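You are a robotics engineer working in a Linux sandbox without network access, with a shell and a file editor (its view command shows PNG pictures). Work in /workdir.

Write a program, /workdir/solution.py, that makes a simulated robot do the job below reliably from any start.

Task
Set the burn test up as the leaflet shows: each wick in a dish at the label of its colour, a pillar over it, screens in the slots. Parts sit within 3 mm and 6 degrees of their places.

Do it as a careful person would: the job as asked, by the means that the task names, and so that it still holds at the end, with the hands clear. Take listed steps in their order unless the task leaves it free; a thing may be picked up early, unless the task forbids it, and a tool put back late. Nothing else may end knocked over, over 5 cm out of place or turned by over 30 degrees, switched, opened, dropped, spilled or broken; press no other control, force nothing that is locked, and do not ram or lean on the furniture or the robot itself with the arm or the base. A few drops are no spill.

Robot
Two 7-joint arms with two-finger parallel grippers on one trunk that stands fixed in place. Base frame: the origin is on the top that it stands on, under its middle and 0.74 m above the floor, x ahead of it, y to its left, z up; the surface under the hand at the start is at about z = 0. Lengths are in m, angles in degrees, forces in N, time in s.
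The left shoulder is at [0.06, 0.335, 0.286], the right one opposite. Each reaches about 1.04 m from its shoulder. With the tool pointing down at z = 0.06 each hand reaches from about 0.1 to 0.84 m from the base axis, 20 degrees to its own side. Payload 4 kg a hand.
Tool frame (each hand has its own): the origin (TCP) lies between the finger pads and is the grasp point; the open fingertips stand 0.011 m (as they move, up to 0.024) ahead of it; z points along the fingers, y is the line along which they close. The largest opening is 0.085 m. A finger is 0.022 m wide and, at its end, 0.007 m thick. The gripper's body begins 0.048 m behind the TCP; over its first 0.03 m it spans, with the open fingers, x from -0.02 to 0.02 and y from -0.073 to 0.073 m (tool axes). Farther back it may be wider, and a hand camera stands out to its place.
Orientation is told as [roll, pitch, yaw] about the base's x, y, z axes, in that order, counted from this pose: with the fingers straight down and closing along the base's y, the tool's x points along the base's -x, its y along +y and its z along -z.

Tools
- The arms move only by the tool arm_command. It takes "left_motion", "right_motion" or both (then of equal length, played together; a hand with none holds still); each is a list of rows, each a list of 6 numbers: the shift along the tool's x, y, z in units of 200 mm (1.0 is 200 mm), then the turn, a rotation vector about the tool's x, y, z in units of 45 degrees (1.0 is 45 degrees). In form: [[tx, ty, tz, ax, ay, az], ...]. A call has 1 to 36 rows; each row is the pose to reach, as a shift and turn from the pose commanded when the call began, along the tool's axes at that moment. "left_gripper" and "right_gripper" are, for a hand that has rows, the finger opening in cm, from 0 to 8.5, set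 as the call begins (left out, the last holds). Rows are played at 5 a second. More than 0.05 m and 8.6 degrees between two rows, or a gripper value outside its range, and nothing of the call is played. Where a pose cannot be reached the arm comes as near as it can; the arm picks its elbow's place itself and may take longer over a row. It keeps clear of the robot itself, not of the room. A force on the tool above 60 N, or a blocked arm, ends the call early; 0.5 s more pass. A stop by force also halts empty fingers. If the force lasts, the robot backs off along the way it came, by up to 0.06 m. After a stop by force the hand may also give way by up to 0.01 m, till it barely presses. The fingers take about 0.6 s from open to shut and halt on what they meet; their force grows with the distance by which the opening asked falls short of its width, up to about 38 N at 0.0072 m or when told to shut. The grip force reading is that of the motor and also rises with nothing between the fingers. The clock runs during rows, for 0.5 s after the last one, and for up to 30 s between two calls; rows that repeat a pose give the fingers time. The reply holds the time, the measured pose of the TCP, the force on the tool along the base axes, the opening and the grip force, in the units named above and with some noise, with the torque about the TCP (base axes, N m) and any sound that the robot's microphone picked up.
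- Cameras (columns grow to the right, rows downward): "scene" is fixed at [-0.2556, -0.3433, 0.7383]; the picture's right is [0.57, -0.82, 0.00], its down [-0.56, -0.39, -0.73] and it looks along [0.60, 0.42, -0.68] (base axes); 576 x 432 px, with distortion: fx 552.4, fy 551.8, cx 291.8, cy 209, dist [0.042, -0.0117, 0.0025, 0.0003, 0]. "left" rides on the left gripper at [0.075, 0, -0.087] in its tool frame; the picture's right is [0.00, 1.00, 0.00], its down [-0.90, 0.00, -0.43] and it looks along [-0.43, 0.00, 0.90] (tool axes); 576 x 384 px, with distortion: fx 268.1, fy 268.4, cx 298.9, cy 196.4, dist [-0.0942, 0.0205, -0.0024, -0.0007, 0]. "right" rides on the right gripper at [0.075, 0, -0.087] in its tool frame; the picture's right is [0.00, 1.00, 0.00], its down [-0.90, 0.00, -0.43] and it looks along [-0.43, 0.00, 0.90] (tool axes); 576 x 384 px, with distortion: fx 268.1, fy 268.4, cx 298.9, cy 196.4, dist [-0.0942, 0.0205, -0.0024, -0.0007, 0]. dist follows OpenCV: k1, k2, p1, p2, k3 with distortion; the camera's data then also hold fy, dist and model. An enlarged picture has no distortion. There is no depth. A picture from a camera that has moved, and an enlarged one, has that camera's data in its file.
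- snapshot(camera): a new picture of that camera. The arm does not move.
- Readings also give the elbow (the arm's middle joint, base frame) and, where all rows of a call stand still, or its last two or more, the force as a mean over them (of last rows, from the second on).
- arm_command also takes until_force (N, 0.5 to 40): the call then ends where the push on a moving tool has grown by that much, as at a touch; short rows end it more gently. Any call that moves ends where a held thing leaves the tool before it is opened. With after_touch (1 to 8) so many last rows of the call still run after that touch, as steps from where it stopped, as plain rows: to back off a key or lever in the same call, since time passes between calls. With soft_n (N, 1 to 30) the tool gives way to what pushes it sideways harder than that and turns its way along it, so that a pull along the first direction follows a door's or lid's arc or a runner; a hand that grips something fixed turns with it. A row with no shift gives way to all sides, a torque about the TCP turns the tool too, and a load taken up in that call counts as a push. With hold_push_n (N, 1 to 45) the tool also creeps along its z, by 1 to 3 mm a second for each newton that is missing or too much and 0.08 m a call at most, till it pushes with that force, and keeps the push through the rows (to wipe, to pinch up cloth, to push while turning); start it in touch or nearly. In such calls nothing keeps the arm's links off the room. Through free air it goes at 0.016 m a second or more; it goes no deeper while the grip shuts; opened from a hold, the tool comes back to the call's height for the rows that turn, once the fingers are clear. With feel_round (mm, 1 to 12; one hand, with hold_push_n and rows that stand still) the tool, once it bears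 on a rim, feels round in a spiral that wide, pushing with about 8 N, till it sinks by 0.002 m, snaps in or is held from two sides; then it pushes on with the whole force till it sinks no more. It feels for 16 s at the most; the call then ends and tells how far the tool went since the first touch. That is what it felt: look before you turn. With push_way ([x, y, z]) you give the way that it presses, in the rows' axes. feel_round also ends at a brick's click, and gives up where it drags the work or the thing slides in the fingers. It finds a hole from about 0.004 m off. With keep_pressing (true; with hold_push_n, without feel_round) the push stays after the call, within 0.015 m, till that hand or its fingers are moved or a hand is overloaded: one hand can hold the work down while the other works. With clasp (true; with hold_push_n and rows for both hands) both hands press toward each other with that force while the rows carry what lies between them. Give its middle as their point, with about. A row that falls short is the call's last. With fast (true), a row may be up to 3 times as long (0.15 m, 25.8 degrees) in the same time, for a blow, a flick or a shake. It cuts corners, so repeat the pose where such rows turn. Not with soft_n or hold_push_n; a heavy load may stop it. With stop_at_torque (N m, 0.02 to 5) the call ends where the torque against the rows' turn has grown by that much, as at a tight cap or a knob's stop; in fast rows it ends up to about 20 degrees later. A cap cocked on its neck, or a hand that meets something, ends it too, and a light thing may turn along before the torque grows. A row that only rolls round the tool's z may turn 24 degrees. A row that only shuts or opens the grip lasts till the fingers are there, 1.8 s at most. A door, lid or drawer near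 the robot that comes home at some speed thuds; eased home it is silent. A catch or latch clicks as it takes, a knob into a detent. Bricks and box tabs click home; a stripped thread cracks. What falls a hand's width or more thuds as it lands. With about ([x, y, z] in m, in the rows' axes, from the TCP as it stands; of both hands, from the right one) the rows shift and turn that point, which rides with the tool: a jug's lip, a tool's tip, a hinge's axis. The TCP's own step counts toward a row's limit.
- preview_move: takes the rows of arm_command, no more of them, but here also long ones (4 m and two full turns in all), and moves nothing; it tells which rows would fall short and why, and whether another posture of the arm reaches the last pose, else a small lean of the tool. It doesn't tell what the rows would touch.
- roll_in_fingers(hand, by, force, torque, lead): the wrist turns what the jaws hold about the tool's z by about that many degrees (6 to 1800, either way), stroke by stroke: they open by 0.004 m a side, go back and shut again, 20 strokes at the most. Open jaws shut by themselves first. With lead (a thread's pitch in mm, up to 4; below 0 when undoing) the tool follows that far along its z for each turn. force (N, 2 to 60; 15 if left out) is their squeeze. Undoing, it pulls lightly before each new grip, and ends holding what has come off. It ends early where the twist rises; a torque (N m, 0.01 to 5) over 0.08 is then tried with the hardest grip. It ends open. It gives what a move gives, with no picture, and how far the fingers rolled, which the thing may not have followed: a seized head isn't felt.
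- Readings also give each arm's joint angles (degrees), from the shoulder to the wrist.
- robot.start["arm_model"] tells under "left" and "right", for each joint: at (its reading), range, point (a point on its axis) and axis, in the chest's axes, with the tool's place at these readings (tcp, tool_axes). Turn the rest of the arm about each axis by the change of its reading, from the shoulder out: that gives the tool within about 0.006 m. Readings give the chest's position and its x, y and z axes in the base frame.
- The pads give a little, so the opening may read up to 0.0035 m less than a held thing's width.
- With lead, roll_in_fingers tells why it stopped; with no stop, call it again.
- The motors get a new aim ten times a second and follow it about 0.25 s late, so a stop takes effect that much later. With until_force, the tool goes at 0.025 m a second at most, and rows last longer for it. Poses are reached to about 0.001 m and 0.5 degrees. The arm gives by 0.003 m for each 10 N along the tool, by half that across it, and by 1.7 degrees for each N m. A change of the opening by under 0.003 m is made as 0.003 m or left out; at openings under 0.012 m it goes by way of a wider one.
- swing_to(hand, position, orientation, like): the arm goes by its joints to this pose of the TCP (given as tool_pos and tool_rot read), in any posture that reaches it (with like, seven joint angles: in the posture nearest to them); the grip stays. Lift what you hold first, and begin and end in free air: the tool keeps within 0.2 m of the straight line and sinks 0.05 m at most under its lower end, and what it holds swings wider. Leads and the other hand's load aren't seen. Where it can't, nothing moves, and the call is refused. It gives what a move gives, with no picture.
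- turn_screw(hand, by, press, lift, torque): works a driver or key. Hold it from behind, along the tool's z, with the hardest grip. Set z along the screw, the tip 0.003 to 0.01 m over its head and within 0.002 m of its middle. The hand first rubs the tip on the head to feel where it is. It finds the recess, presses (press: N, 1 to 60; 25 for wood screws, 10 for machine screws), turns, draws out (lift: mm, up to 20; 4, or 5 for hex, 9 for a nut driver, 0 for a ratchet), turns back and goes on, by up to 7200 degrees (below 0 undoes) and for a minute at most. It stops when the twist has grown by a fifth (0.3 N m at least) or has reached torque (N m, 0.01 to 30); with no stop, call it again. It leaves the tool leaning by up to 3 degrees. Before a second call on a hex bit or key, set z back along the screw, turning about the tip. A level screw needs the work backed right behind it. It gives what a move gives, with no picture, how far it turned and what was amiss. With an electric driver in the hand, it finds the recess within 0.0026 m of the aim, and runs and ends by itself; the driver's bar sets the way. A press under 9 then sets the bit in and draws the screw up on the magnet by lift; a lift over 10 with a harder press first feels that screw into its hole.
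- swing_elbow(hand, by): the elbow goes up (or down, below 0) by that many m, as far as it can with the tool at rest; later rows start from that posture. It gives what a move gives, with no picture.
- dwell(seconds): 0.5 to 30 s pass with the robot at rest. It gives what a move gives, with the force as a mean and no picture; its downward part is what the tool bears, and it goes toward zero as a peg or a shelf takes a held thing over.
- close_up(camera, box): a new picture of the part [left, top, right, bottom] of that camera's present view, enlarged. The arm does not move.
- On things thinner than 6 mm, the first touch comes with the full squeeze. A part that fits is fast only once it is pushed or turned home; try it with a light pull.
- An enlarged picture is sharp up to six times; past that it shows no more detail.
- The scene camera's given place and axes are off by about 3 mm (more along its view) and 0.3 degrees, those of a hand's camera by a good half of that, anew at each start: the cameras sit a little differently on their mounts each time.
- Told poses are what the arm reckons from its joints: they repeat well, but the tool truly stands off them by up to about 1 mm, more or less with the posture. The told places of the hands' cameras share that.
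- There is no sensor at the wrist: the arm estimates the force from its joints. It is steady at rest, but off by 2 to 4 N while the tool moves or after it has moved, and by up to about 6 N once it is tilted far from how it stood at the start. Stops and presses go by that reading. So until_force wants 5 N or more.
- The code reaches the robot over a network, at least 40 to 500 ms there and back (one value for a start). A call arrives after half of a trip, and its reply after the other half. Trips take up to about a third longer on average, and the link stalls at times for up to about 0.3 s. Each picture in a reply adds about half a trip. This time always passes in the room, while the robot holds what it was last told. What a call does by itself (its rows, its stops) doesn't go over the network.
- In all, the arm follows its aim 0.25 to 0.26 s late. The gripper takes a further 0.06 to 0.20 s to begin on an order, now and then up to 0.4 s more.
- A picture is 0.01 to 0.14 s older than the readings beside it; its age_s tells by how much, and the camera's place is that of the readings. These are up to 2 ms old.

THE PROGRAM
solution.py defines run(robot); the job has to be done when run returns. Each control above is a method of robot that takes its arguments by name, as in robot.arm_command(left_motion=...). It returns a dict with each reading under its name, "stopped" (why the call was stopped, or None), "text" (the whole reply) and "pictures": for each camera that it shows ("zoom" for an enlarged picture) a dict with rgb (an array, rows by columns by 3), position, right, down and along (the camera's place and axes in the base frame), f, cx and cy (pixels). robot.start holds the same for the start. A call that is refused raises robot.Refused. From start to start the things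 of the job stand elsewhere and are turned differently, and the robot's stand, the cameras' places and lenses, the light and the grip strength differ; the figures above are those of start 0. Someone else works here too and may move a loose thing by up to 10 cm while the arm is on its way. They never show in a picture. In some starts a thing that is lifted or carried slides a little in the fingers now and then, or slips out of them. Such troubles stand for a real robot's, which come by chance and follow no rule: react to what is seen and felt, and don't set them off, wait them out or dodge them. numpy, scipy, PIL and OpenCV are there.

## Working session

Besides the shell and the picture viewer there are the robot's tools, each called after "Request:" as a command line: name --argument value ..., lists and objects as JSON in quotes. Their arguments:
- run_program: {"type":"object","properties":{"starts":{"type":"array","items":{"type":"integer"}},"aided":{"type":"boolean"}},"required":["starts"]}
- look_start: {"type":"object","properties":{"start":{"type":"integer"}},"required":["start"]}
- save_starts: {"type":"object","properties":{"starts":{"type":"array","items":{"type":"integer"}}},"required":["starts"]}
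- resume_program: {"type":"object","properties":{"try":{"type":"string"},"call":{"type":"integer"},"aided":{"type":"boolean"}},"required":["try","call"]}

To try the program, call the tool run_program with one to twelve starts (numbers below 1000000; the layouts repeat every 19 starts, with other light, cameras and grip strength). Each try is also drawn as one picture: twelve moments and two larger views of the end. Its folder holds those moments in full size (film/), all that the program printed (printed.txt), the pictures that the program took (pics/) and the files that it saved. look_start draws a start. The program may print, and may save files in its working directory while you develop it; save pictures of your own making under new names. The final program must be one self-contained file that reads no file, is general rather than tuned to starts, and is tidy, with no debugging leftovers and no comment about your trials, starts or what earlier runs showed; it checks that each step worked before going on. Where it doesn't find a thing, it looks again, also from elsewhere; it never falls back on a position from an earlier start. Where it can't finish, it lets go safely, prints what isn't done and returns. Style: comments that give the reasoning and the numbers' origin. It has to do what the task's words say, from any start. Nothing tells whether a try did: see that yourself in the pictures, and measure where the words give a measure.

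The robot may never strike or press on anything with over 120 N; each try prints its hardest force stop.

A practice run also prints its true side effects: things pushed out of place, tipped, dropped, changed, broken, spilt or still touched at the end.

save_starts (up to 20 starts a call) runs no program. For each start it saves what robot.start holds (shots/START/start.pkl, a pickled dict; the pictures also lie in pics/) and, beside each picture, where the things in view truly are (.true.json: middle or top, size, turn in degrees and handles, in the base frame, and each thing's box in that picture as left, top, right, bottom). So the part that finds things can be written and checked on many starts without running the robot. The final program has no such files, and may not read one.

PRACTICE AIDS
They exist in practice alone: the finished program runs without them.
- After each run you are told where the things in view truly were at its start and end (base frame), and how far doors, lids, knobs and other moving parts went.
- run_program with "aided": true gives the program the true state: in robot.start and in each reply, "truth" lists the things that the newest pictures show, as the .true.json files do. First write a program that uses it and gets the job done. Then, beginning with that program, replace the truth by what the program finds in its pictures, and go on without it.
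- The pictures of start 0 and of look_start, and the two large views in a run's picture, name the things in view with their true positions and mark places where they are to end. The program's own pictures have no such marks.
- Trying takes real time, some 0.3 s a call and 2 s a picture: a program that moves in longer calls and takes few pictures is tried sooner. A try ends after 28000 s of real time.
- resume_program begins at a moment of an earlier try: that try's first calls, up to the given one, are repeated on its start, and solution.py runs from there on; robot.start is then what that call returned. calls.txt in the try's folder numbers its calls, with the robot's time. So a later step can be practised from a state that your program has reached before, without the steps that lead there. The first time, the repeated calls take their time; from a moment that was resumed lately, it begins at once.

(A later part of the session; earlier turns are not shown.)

Request:
run_program --starts '[57,58,59,60,61,62,63,64,65,66]' --aided false

```text
start 57: the program ran to its end; ended at 838 s after 422 calls; force stops 0; side effects: none; picture: runs/027_start57/film.png
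truly, at the start (base frame, m): burn test slab middle [0.328, 0.17, 0.012], turned 177.0 degrees; drip dish middle [0.231, 0.321, 0.018], turned 84.0 degrees; red test wick middle [0.258, 0.494, 0.034], turned -123.0 degrees; test pillar middle [0.167, -0.122, 0.026], turned 101.0 degrees; drip dish middle [0.358, 0.323, 0.019], turned -77.0 degrees; green test wick middle [0.283, 0.426, 0.043], turned 118.0 degrees; test pillar middle [0.179, -0.195, 0.019], turned 84.0 degrees; drip dish middle [0.458, 0.316, 0.019], turned 89.0 degrees; blue test wick middle [0.378, 0.495, 0.008], turned 17.0 degrees; test pillar middle [0.318, -0.145, 0.035], turned -90.0 degrees; draught screen middle [0.384, -0.145, 0.057], turned -90.0 degrees; draught screen middle [0.449, -0.145, 0.057], turned -90.0 degrees; burn test leaflet middle [0.62, 0.099, 0.133], turned -92.0 degrees; green t-shirt middle [0.344, -0.393, 0.036], its own corners (two of the hem, then the upper outer ends) [[0.264, -0.39, 0.003], [0.34, -0.371, 0.002], [0.362, -0.493, 0.001], [0.285, -0.322, 0.003]], the middle of its top edge [0.438, -0.446, 0.002], 18% lying open; screen board middle [0.35, -0.145, 0.014], turned -90.0 degrees; dish board middle [0.349, 0.362, 0.005], turned -77.0 degrees
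truly, at the end (base frame, m): burn test slab middle [0.328, 0.17, 0.012], turned 177.0 degrees; drip dish middle [0.227, 0.168, 0.025], turned 136.0 degrees; red test wick middle [0.427, 0.156, 0.053], turned -173.0 degrees; test pillar middle [0.428, 0.156, 0.048], turned 158.0 degrees; drip dish middle [0.327, 0.162, 0.025], turned -79.0 degrees; green test wick middle [0.327, 0.162, 0.053], turned 55.0 degrees; test pillar middle [0.327, 0.163, 0.048], turned -40.0 degrees; drip dish middle [0.427, 0.157, 0.025], turned 71.0 degrees; blue test wick middle [0.227, 0.168, 0.053], turned -56.0 degrees; test pillar middle [0.227, 0.168, 0.048], turned -48.0 degrees; draught screen middle [0.38, 0.164, 0.056], turned -93.0 degrees; draught screen middle [0.277, 0.169, 0.057], turned -93.0 degrees; green t-shirt middle [0.344, -0.393, 0.036], its own corners (two of the hem, then the upper outer ends) [[0.264, -0.39, 0.003], [0.34, -0.371, 0.002], [0.362, -0.493, 0.001], [0.285, -0.322, 0.003]], the middle of its top edge [0.438, -0.446, 0.002], 18% lying open; dish board middle [0.349, 0.362, 0.005], turned -77.0 degrees; burn test leaflet middle [0.62, 0.099, 0.133], turned -92.0 degrees; screen board middle [0.349, -0.145, 0.014], turned -90.0 degrees
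200 Trouble: a dish is not in sight
838 The burn test is set up.

start 58: the program ran to its end; ended at 1075 s after 554 calls; force stops 0; side effects: none; picture: runs/027_start58/film.png
truly, at the start (base frame, m): burn test slab middle [0.327, 0.213, 0.012], turned -4.0 degrees; drip dish middle [0.213, 0.436, 0.018], turned -26.0 degrees; red test wick middle [0.242, 0.553, 0.043], turned 35.0 degrees; test pillar middle [0.106, -0.014, 0.026], turned 132.0 degrees; drip dish middle [0.352, 0.46, 0.019], turned -166.0 degrees; green test wick middle [0.289, 0.51, 0.043], turned -72.0 degrees; test pillar middle [0.182, -0.108, 0.019], turned -92.0 degrees; drip dish middle [0.42, 0.408, 0.019], turned -99.0 degrees; blue test wick middle [0.508, 0.455, 0.005], turned -71.0 degrees; test pillar middle [0.317, -0.045, 0.035], turned -91.0 degrees; draught screen middle [0.382, -0.046, 0.057], turned -91.0 degrees; draught screen middle [0.447, -0.047, 0.057], turned -91.0 degrees; screen board middle [0.349, -0.046, 0.014], turned -91.0 degrees; dish board middle [0.342, 0.461, 0.005], turned -99.0 degrees; green t-shirt middle [0.344, -0.293, 0.036], its own corners (two of the hem, then the upper outer ends) [[0.264, -0.29, 0.003], [0.339, -0.271, 0.002], [0.362, -0.393, 0.001], [0.284, -0.222, 0.003]], the middle of its top edge [0.437, -0.347, 0.002], 18% lying open; burn test leaflet middle [0.617, 0.109, 0.133], turned -91.0 degrees
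truly, at the end (base frame, m): burn test slab middle [0.327, 0.214, 0.012], turned -4.0 degrees; drip dish middle [0.228, 0.228, 0.025], turned -122.0 degrees; test pillar middle [0.329, 0.221, 0.048], turned 128.0 degrees; drip dish middle [0.328, 0.221, 0.025], turned 145.0 degrees; green test wick middle [0.328, 0.221, 0.053], turned -136.0 degrees; test pillar middle [0.228, 0.227, 0.048], turned 165.0 degrees; drip dish middle [0.427, 0.215, 0.025], turned -133.0 degrees; blue test wick middle [0.428, 0.214, 0.053], turned 88.0 degrees; test pillar middle [0.428, 0.214, 0.048], turned -79.0 degrees; draught screen middle [0.38, 0.214, 0.056], turned -94.0 degrees; draught screen middle [0.278, 0.221, 0.057], turned -94.0 degrees; green t-shirt middle [0.344, -0.293, 0.036], its own corners (two of the hem, then the upper outer ends) [[0.264, -0.29, 0.003], [0.339, -0.271, 0.002], [0.362, -0.393, 0.001], [0.284, -0.222, 0.003]], the middle of its top edge [0.437, -0.347, 0.002], 18% lying open; burn test leaflet middle [0.617, 0.109, 0.133], turned -91.0 degrees; dish board middle [0.342, 0.461, 0.005], turned -99.0 degrees; screen board middle [0.348, -0.046, 0.014], turned -91.0 degrees
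213 Trouble: the fingers missed the dish
492 Trouble: there is no free way to move a wick
943 Trouble: the right arm was stopped: stopped in row 5 (right hand): the held thing left the tool; the commanded pose is now the measured one
1074 The burn test is set up.

start 59: the program ran to its end; ended at 758 s after 379 calls; force stops 0; side effects: none; picture: runs/027_start59/film.png
truly, at the start (base frame, m): burn test slab middle [0.235, 0.026, 0.012], turned -10.0 degrees; drip dish middle [0.254, 0.324, 0.019], turned 130.0 degrees; red test wick middle [0.243, 0.442, 0.005], turned 31.0 degrees; test pillar middle [0.137, -0.151, 0.026], turned 150.0 degrees; drip dish middle [0.316, 0.235, 0.019], turned -93.0 degrees; green test wick middle [0.361, 0.406, 0.034], turned -165.0 degrees; test pillar middle [0.256, -0.242, 0.035], turned -90.0 degrees; drip dish middle [0.464, 0.253, 0.019], turned 97.0 degrees; blue test wick middle [0.456, 0.385, 0.043], turned 102.0 degrees; test pillar middle [0.314, -0.197, 0.035], turned -90.0 degrees; draught screen middle [0.38, -0.197, 0.057], turned -90.0 degrees; draught screen middle [0.445, -0.197, 0.057], turned -90.0 degrees; burn test leaflet middle [0.627, 0.051, 0.133], turned -90.0 degrees; green t-shirt middle [0.344, -0.443, 0.036], its own corners (two of the hem, then the upper outer ends) [[0.264, -0.44, 0.003], [0.34, -0.421, 0.002], [0.362, -0.543, 0.001], [0.285, -0.372, 0.003]], the middle of its top edge [0.438, -0.496, 0.002], 18% lying open; screen board middle [0.346, -0.197, 0.014], turned -90.0 degrees
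truly, at the end (base frame, m): burn test slab middle [0.235, 0.026, 0.012], turned -10.0 degrees; drip dish middle [0.236, 0.034, 0.025], turned 121.0 degrees; test pillar middle [0.335, 0.016, 0.048], turned 170.0 degrees; drip dish middle [0.137, 0.051, 0.025], turned -88.0 degrees; green test wick middle [0.236, 0.033, 0.053], turned 124.0 degrees; test pillar middle [0.138, 0.052, 0.048], turned -55.0 degrees; drip dish middle [0.335, 0.016, 0.025], turned 57.0 degrees; blue test wick middle [0.335, 0.016, 0.053], turned 31.0 degrees; test pillar middle [0.236, 0.033, 0.048], turned 35.0 degrees; draught screen middle [0.184, 0.039, 0.056], turned -100.0 degrees; draught screen middle [0.287, 0.021, 0.056], turned -100.0 degrees; yellow tea towel middle [0.332, 0.593, 0.021], its own corners [[0.427, 0.674, 0.001], [0.379, 0.586, 0.001], [0.383, 0.502, 0.001], [0.159, 0.649, 0.001]], 24% lying open; screen board middle [0.345, -0.197, 0.014], turned -90.0 degrees; dish board middle [0.344, 0.315, 0.005], turned -88.0 degrees
312 A red wick is askew.
758 The burn test is set up.

start 60: the program ran to its end; ended at 782 s after 397 calls; force stops 0; side effects: none; picture: runs/027_start60/film.png
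truly, at the start (base frame, m): burn test slab middle [0.331, 0.073, 0.012], turned -20.0 degrees; drip dish middle [0.22, 0.278, 0.016], turned -114.0 degrees; red test wick middle [0.218, 0.427, 0.034], turned -144.0 degrees; test pillar middle [0.251, -0.095, 0.035], turned -94.0 degrees; drip dish middle [0.363, 0.34, 0.019], turned 72.0 degrees; green test wick middle [0.308, 0.406, 0.043], turned 41.0 degrees; test pillar middle [0.273, -0.216, 0.035], turned -171.0 degrees; drip dish middle [0.483, 0.337, 0.016], turned -121.0 degrees; blue test wick middle [0.516, 0.408, 0.005], turned 118.0 degrees; test pillar middle [0.305, -0.144, 0.035], turned -94.0 degrees; draught screen middle [0.371, -0.149, 0.057], turned -94.0 degrees; draught screen middle [0.436, -0.153, 0.057], turned -94.0 degrees; burn test leaflet middle [0.629, 0.002, 0.133], turned -90.0 degrees; green t-shirt middle [0.344, -0.393, 0.036], its own corners (two of the hem, then the upper outer ends) [[0.264, -0.39, 0.003], [0.339, -0.371, 0.002], [0.362, -0.493, 0.001], [0.284, -0.322, 0.003]], the middle of its top edge [0.437, -0.447, 0.002], 18% lying open; screen board middle [0.337, -0.146, 0.014], turned -94.0 degrees
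truly, at the end (base frame, m): burn test slab middle [0.331, 0.073, 0.012], turned -20.0 degrees; drip dish middle [0.334, 0.081, 0.025], turned -117.0 degrees; test pillar middle [0.335, 0.081, 0.048], turned -69.0 degrees; drip dish middle [0.24, 0.115, 0.025], turned 126.0 degrees; green test wick middle [0.334, 0.081, 0.053], turned -9.0 degrees; test pillar middle [0.24, 0.116, 0.048], turned -131.0 degrees; drip dish middle [0.428, 0.047, 0.025], turned 144.0 degrees; blue test wick middle [0.428, 0.048, 0.053], turned -29.0 degrees; test pillar middle [0.428, 0.048, 0.048], turned -99.0 degrees; draught screen middle [0.379, 0.06, 0.057], turned -110.0 degrees; draught screen middle [0.283, 0.095, 0.056], turned -110.0 degrees; green t-shirt middle [0.344, -0.393, 0.036], its own corners (two of the hem, then the upper outer ends) [[0.264, -0.39, 0.003], [0.339, -0.371, 0.002], [0.362, -0.493, 0.001], [0.284, -0.322, 0.003]], the middle of its top edge [0.437, -0.447, 0.002], 18% lying open; burn test leaflet middle [0.629, 0.002, 0.133], turned -90.0 degrees; screen board middle [0.337, -0.146, 0.014], turned -94.0 degrees; dish board middle [0.351, 0.369, 0.005], turned -91.0 degrees
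360 A blue wick is askew.
782 The burn test is set up.

start 61: the program ran to its end; ended at 792 s after 372 calls; force stops 0; side effects: none; picture: runs/027_start61/film.png
truly, at the start (base frame, m): burn test slab middle [0.247, 0.166, 0.012], turned -161.0 degrees; drip dish middle [0.125, 0.419, 0.017], turned -170.0 degrees; red test wick middle [0.134, 0.505, 0.034], turned 155.0 degrees; test pillar middle [0.071, -0.081, 0.026], turned 30.0 degrees; drip dish middle [0.213, 0.368, 0.019], turned 121.0 degrees; green test wick middle [0.196, 0.491, 0.043], turned -176.0 degrees; test pillar middle [0.16, -0.14, 0.035], turned -90.0 degrees; drip dish middle [0.359, 0.32, 0.017], turned -136.0 degrees; blue test wick middle [0.364, 0.542, 0.005], turned 28.0 degrees; test pillar middle [0.218, -0.095, 0.035], turned -90.0 degrees; draught screen middle [0.284, -0.095, 0.057], turned -90.0 degrees; draught screen middle [0.349, -0.095, 0.057], turned -90.0 degrees; burn test leaflet middle [0.522, 0.17, 0.133], turned -89.0 degrees; screen board middle [0.25, -0.095, 0.014], turned -90.0 degrees; green t-shirt middle [0.244, -0.343, 0.036], its own corners (two of the hem, then the upper outer ends) [[0.164, -0.34, 0.003], [0.24, -0.321, 0.002], [0.262, -0.443, 0.001], [0.185, -0.272, 0.003]], the middle of its top edge [0.338, -0.396, 0.002], 18% lying open; dish board middle [0.253, 0.412, 0.005], turned -91.0 degrees
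truly, at the end (base frame, m): burn test slab middle [0.247, 0.166, 0.012], turned -161.0 degrees; drip dish middle [0.251, 0.159, 0.025], turned 47.0 degrees; test pillar middle [0.251, 0.159, 0.048], turned 79.0 degrees; drip dish middle [0.345, 0.191, 0.025], turned 155.0 degrees; green test wick middle [0.251, 0.159, 0.053], turned 99.0 degrees; test pillar middle [0.346, 0.192, 0.048], turned -41.0 degrees; drip dish middle [0.155, 0.127, 0.025], turned -158.0 degrees; blue test wick middle [0.156, 0.127, 0.053], turned -5.0 degrees; test pillar middle [0.157, 0.126, 0.048], turned -25.0 degrees; draught screen middle [0.294, 0.178, 0.056], turned -71.0 degrees; draught screen middle [0.201, 0.147, 0.057], turned -72.0 degrees; green t-shirt middle [0.244, -0.343, 0.036], its own corners (two of the hem, then the upper outer ends) [[0.164, -0.34, 0.003], [0.24, -0.321, 0.002], [0.262, -0.443, 0.001], [0.185, -0.272, 0.003]], the middle of its top edge [0.338, -0.396, 0.002], 18% lying open; burn test leaflet middle [0.522, 0.17, 0.133], turned -89.0 degrees; dish board middle [0.253, 0.412, 0.005], turned -91.0 degrees; screen board middle [0.249, -0.095, 0.014], turned -90.0 degrees
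792 The burn test is set up.

start 62: the program ran to its end; ended at 710 s after 350 calls; force stops 0; side effects: none; picture: runs/027_start62/film.png
truly, at the start (base frame, m): burn test slab middle [0.309, 0.172, 0.012], turned -170.0 degrees; drip dish middle [0.224, 0.339, 0.019], turned 157.0 degrees; red test wick middle [0.237, 0.417, 0.043], turned -118.0 degrees; test pillar middle [0.24, -0.127, 0.035], turned -89.0 degrees; drip dish middle [0.367, 0.302, 0.019], turned 74.0 degrees; green test wick middle [0.4, 0.41, 0.043], turned -35.0 degrees; test pillar middle [0.275, -0.229, 0.035], turned -56.0 degrees; drip dish middle [0.449, 0.301, 0.019], turned -177.0 degrees; blue test wick middle [0.463, 0.386, 0.043], turned 16.0 degrees; test pillar middle [0.299, -0.17, 0.035], turned -89.0 degrees; draught screen middle [0.364, -0.169, 0.057], turned -89.0 degrees; draught screen middle [0.429, -0.167, 0.057], turned -89.0 degrees; burn test leaflet middle [0.631, 0.065, 0.133], turned -90.0 degrees; green t-shirt middle [0.344, -0.393, 0.036], its own corners (two of the hem, then the upper outer ends) [[0.264, -0.39, 0.003], [0.339, -0.371, 0.002], [0.362, -0.493, 0.001], [0.284, -0.322, 0.003]], the middle of its top edge [0.437, -0.447, 0.002], 18% lying open; screen board middle [0.331, -0.17, 0.014], turned -89.0 degrees; dish board middle [0.343, 0.364, 0.005], turned -95.0 degrees
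truly, at the end (base frame, m): burn test slab middle [0.309, 0.172, 0.012], turned -170.0 degrees; drip dish middle [0.211, 0.147, 0.025], turned -163.0 degrees; test pillar middle [0.408, 0.181, 0.048], turned -33.0 degrees; drip dish middle [0.31, 0.164, 0.025], turned 86.0 degrees; green test wick middle [0.31, 0.164, 0.053], turned -87.0 degrees; test pillar middle [0.211, 0.149, 0.048], turned -17.0 degrees; drip dish middle [0.409, 0.181, 0.025], turned 163.0 degrees; blue test wick middle [0.211, 0.149, 0.053], turned -50.0 degrees; test pillar middle [0.31, 0.163, 0.048], turned 25.0 degrees; draught screen middle [0.357, 0.176, 0.057], turned -80.0 degrees; draught screen middle [0.258, 0.16, 0.056], turned -80.0 degrees; green t-shirt middle [0.344, -0.393, 0.036], its own corners (two of the hem, then the upper outer ends) [[0.264, -0.39, 0.003], [0.339, -0.371, 0.002], [0.362, -0.493, 0.001], [0.284, -0.322, 0.003]], the middle of its top edge [0.437, -0.447, 0.002], 18% lying open; dish board middle [0.343, 0.364, 0.005], turned -95.0 degrees; screen board middle [0.33, -0.17, 0.014], turned -89.0 degrees; burn test leaflet middle [0.631, 0.065, 0.133], turned -90.0 degrees
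710 The burn test is set up.

start 63: the program ran to its end; ended at 1163 s after 596 calls; force stops 0; side effects: none; picture: runs/027_start63/film.png
truly, at the start (base frame, m): burn test slab middle [0.333, 0.209, 0.012], turned -23.0 degrees; drip dish middle [0.25, 0.412, 0.019], turned -81.0 degrees; red test wick middle [0.256, 0.587, 0.006], turned -174.0 degrees; test pillar middle [0.241, -0.015, 0.035], turned -98.0 degrees; drip dish middle [0.327, 0.447, 0.019], turned 92.0 degrees; green test wick middle [0.363, 0.538, 0.043], turned -141.0 degrees; test pillar middle [0.267, -0.127, 0.035], turned -51.0 degrees; drip dish middle [0.468, 0.429, 0.016], turned -79.0 degrees; blue test wick middle [0.431, 0.545, 0.043], turned 125.0 degrees; test pillar middle [0.292, -0.068, 0.035], turned -98.0 degrees; draught screen middle [0.358, -0.076, 0.057], turned -98.0 degrees; draught screen middle [0.422, -0.085, 0.057], turned -98.0 degrees; burn test leaflet middle [0.622, 0.206, 0.133], turned -87.0 degrees; green t-shirt middle [0.344, -0.293, 0.036], its own corners (two of the hem, then the upper outer ends) [[0.264, -0.29, 0.003], [0.339, -0.271, 0.002], [0.362, -0.393, 0.001], [0.285, -0.222, 0.003]], the middle of its top edge [0.438, -0.346, 0.002], 18% lying open; screen board middle [0.324, -0.072, 0.014], turned -98.0 degrees; dish board middle [0.328, 0.464, 0.005], turned -81.0 degrees
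truly, at the end (base frame, m): burn test slab middle [0.333, 0.209, 0.012], turned -23.0 degrees; drip dish middle [0.244, 0.255, 0.025], turned -45.0 degrees; test pillar middle [0.337, 0.217, 0.048], turned -90.0 degrees; drip dish middle [0.336, 0.216, 0.025], turned 38.0 degrees; green test wick middle [0.336, 0.217, 0.053], turned -177.0 degrees; test pillar middle [0.428, 0.179, 0.048], turned -14.0 degrees; drip dish middle [0.428, 0.178, 0.025], turned -42.0 degrees; blue test wick middle [0.429, 0.178, 0.053], turned 74.0 degrees; test pillar middle [0.245, 0.256, 0.048], turned -45.0 degrees; draught screen middle [0.382, 0.193, 0.057], turned -113.0 degrees; draught screen middle [0.287, 0.233, 0.057], turned -113.0 degrees; green t-shirt middle [0.344, -0.293, 0.036], its own corners (two of the hem, then the upper outer ends) [[0.264, -0.29, 0.003], [0.339, -0.271, 0.002], [0.362, -0.393, 0.001], [0.285, -0.222, 0.003]], the middle of its top edge [0.438, -0.346, 0.002], 18% lying open; burn test leaflet middle [0.622, 0.206, 0.133], turned -87.0 degrees; dish board middle [0.328, 0.464, 0.005], turned -81.0 degrees; screen board middle [0.324, -0.072, 0.014], turned -98.0 degrees
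276 Trouble: the fingers missed the red wick
377 Trouble: the fingers missed the red wick
482 Trouble: the fingers missed the red wick
588 Trouble: the fingers missed the red wick
1163 The burn test is set up.

start 64: the program ran to its end; ended at 696 s after 350 calls; force stops 0; side effects: none; picture: runs/027_start64/film.png
truly, at the start (base frame, m): burn test slab middle [0.347, 0.213, 0.012], turned 18.0 degrees; drip dish middle [0.265, 0.425, 0.019], turned -90.0 degrees; red test wick middle [0.269, 0.485, 0.043], turned -139.0 degrees; test pillar middle [0.148, -0.015, 0.026], turned 126.0 degrees; drip dish middle [0.351, 0.435, 0.019], turned 22.0 degrees; green test wick middle [0.317, 0.543, 0.043], turned 145.0 degrees; test pillar middle [0.26, -0.09, 0.035], turned -90.0 degrees; drip dish middle [0.445, 0.404, 0.019], turned 25.0 degrees; blue test wick middle [0.467, 0.52, 0.043], turned 124.0 degrees; test pillar middle [0.318, -0.045, 0.035], turned -90.0 degrees; draught screen middle [0.384, -0.045, 0.057], turned -90.0 degrees; draught screen middle [0.449, -0.045, 0.057], turned -90.0 degrees; screen board middle [0.35, -0.045, 0.014], turned -90.0 degrees; green t-shirt middle [0.344, -0.293, 0.036], its own corners (two of the hem, then the upper outer ends) [[0.264, -0.29, 0.003], [0.339, -0.271, 0.002], [0.362, -0.393, 0.001], [0.284, -0.222, 0.003]], the middle of its top edge [0.437, -0.347, 0.002], 18% lying open; burn test leaflet middle [0.63, 0.25, 0.133], turned -89.0 degrees; dish board middle [0.35, 0.465, 0.005], turned -90.0 degrees
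truly, at the end (base frame, m): burn test slab middle [0.347, 0.213, 0.012], turned 18.0 degrees; drip dish middle [0.249, 0.189, 0.025], turned -42.0 degrees; red test wick middle [0.25, 0.189, 0.053], turned 155.0 degrees; test pillar middle [0.249, 0.19, 0.048], turned 159.0 degrees; drip dish middle [0.345, 0.22, 0.025], turned -21.0 degrees; green test wick middle [0.345, 0.22, 0.053], turned 88.0 degrees; test pillar middle [0.44, 0.25, 0.048], turned -42.0 degrees; drip dish middle [0.44, 0.251, 0.025], turned 0.0 degrees; blue test wick middle [0.44, 0.25, 0.053], turned 87.0 degrees; test pillar middle [0.344, 0.22, 0.048], turned -57.0 degrees; draught screen middle [0.3, 0.202, 0.056], turned -72.0 degrees; draught screen middle [0.395, 0.233, 0.056], turned -72.0 degrees; green t-shirt middle [0.344, -0.293, 0.036], its own corners (two of the hem, then the upper outer ends) [[0.264, -0.29, 0.003], [0.339, -0.271, 0.002], [0.362, -0.393, 0.001], [0.284, -0.222, 0.003]], the middle of its top edge [0.437, -0.347, 0.002], 18% lying open; burn test leaflet middle [0.63, 0.25, 0.133], turned -89.0 degrees; dish board middle [0.35, 0.465, 0.005], turned -90.0 degrees; screen board middle [0.348, -0.045, 0.014], turned -90.0 degrees
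696 The burn test is set up.

start 65: the program ran to its end; ended at 925 s after 472 calls; force stops 0; side effects: none; picture: runs/027_start65/film.png
truly, at the start (base frame, m): burn test slab middle [0.254, 0.167, 0.012], turned 179.0 degrees; drip dish middle [0.235, 0.31, 0.018], turned 43.0 degrees; red test wick middle [0.302, 0.379, 0.043], turned -99.0 degrees; test pillar middle [0.148, -0.098, 0.026], turned 26.0 degrees; drip dish middle [0.364, 0.349, 0.019], turned -89.0 degrees; green test wick middle [0.345, 0.413, 0.043], turned -59.0 degrees; test pillar middle [0.257, -0.19, 0.035], turned -90.0 degrees; drip dish middle [0.462, 0.27, 0.017], turned 84.0 degrees; blue test wick middle [0.459, 0.399, 0.043], turned -127.0 degrees; test pillar middle [0.316, -0.145, 0.035], turned -90.0 degrees; draught screen middle [0.381, -0.145, 0.057], turned -90.0 degrees; draught screen middle [0.446, -0.146, 0.057], turned -90.0 degrees; burn test leaflet middle [0.613, 0.082, 0.133], turned -90.0 degrees; green t-shirt middle [0.344, -0.393, 0.036], its own corners (two of the hem, then the upper outer ends) [[0.264, -0.39, 0.003], [0.34, -0.371, 0.002], [0.362, -0.493, 0.001], [0.285, -0.322, 0.003]], the middle of its top edge [0.438, -0.446, 0.002], 18% lying open; screen board middle [0.348, -0.145, 0.014], turned -90.0 degrees; dish board middle [0.364, 0.365, 0.005], turned -94.0 degrees
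truly, at the end (base frame, m): burn test slab middle [0.254, 0.167, 0.012], turned 179.0 degrees; drip dish middle [0.154, 0.16, 0.025], turned 118.0 degrees; red test wick middle [0.354, 0.157, 0.053], turned -146.0 degrees; test pillar middle [0.355, 0.157, 0.048], turned 70.0 degrees; drip dish middle [0.254, 0.159, 0.025], turned -105.0 degrees; green test wick middle [0.255, 0.159, 0.053], turned -115.0 degrees; test pillar middle [0.154, 0.161, 0.048], turned -46.0 degrees; drip dish middle [0.354, 0.157, 0.025], turned 162.0 degrees; blue test wick middle [0.154, 0.161, 0.053], turned 145.0 degrees; test pillar middle [0.254, 0.159, 0.048], turned -51.0 degrees; draught screen middle [0.306, 0.163, 0.056], turned -91.0 degrees; draught screen middle [0.204, 0.164, 0.057], turned -91.0 degrees; green t-shirt middle [0.344, -0.393, 0.036], its own corners (two of the hem, then the upper outer ends) [[0.264, -0.39, 0.003], [0.34, -0.371, 0.002], [0.362, -0.493, 0.001], [0.285, -0.322, 0.003]], the middle of its top edge [0.438, -0.446, 0.002], 18% lying open; screen board middle [0.347, -0.145, 0.014], turned -90.0 degrees; dish board middle [0.364, 0.365, 0.005], turned -94.0 degrees; burn test leaflet middle [0.613, 0.082, 0.133], turned -90.0 degrees
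494 Trouble: the right arm was stopped: stopped in row 5 (right hand): the held thing left the tool; the commanded pose is now the measured one
759 Trouble: the right arm was stopped: stopped in row 5 (right hand): the held thing left the tool; the commanded pose is now the measured one
925 The burn test is set up.

start 66: the program ran to its end; ended at 722 s after 362 calls; force stops 0; side effects: none; picture: runs/027_start66/film.png
truly, at the start (base frame, m): burn test slab middle [0.246, 0.188, 0.012], turned -179.0 degrees; drip dish middle [0.255, 0.357, 0.019], turned -69.0 degrees; red test wick middle [0.269, 0.487, 0.043], turned -31.0 degrees; test pillar middle [0.218, -0.118, 0.035], turned -119.0 degrees; drip dish middle [0.383, 0.346, 0.019], turned -79.0 degrees; green test wick middle [0.41, 0.463, 0.043], turned 105.0 degrees; test pillar middle [0.247, -0.186, 0.035], turned -83.0 degrees; drip dish middle [0.479, 0.377, 0.019], turned 36.0 degrees; blue test wick middle [0.445, 0.483, 0.043], turned 82.0 degrees; test pillar middle [0.299, -0.134, 0.035], turned -83.0 degrees; draught screen middle [0.364, -0.126, 0.057], turned -83.0 degrees; draught screen middle [0.428, -0.117, 0.057], turned -83.0 degrees; burn test leaflet middle [0.63, 0.16, 0.133], turned -90.0 degrees; green t-shirt middle [0.344, -0.343, 0.036], its own corners (two of the hem, then the upper outer ends) [[0.264, -0.34, 0.003], [0.34, -0.321, 0.002], [0.362, -0.443, 0.001], [0.285, -0.272, 0.003]], the middle of its top edge [0.438, -0.396, 0.002], 18% lying open; screen board middle [0.331, -0.13, 0.014], turned -83.0 degrees; dish board middle [0.369, 0.424, 0.005], turned -91.0 degrees
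truly, at the end (base frame, m): burn test slab middle [0.246, 0.188, 0.012], turned -179.0 degrees; drip dish middle [0.246, 0.18, 0.025], turned -66.0 degrees; red test wick middle [0.347, 0.182, 0.053], turned -95.0 degrees; test pillar middle [0.147, 0.178, 0.048], turned -103.0 degrees; drip dish middle [0.347, 0.182, 0.025], turned -109.0 degrees; green test wick middle [0.246, 0.18, 0.053], turned 47.0 degrees; test pillar middle [0.347, 0.182, 0.048], turned -37.0 degrees; drip dish middle [0.147, 0.177, 0.025], turned -67.0 degrees; blue test wick middle [0.147, 0.178, 0.053], turned 8.0 degrees; test pillar middle [0.246, 0.18, 0.048], turned -36.0 degrees; draught screen middle [0.294, 0.185, 0.056], turned -89.0 degrees; draught screen middle [0.197, 0.183, 0.057], turned -89.0 degrees; green t-shirt middle [0.344, -0.343, 0.036], its own corners (two of the hem, then the upper outer ends) [[0.264, -0.34, 0.003], [0.34, -0.321, 0.002], [0.362, -0.443, 0.001], [0.285, -0.272, 0.003]], the middle of its top edge [0.438, -0.396, 0.002], 18% lying open; screen board middle [0.329, -0.13, 0.014], turned -83.0 degrees; dish board middle [0.369, 0.424, 0.005], turned -91.0 degrees; burn test leaflet middle [0.63, 0.16, 0.133], turned -90.0 degrees
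722 The burn test is set up.
```

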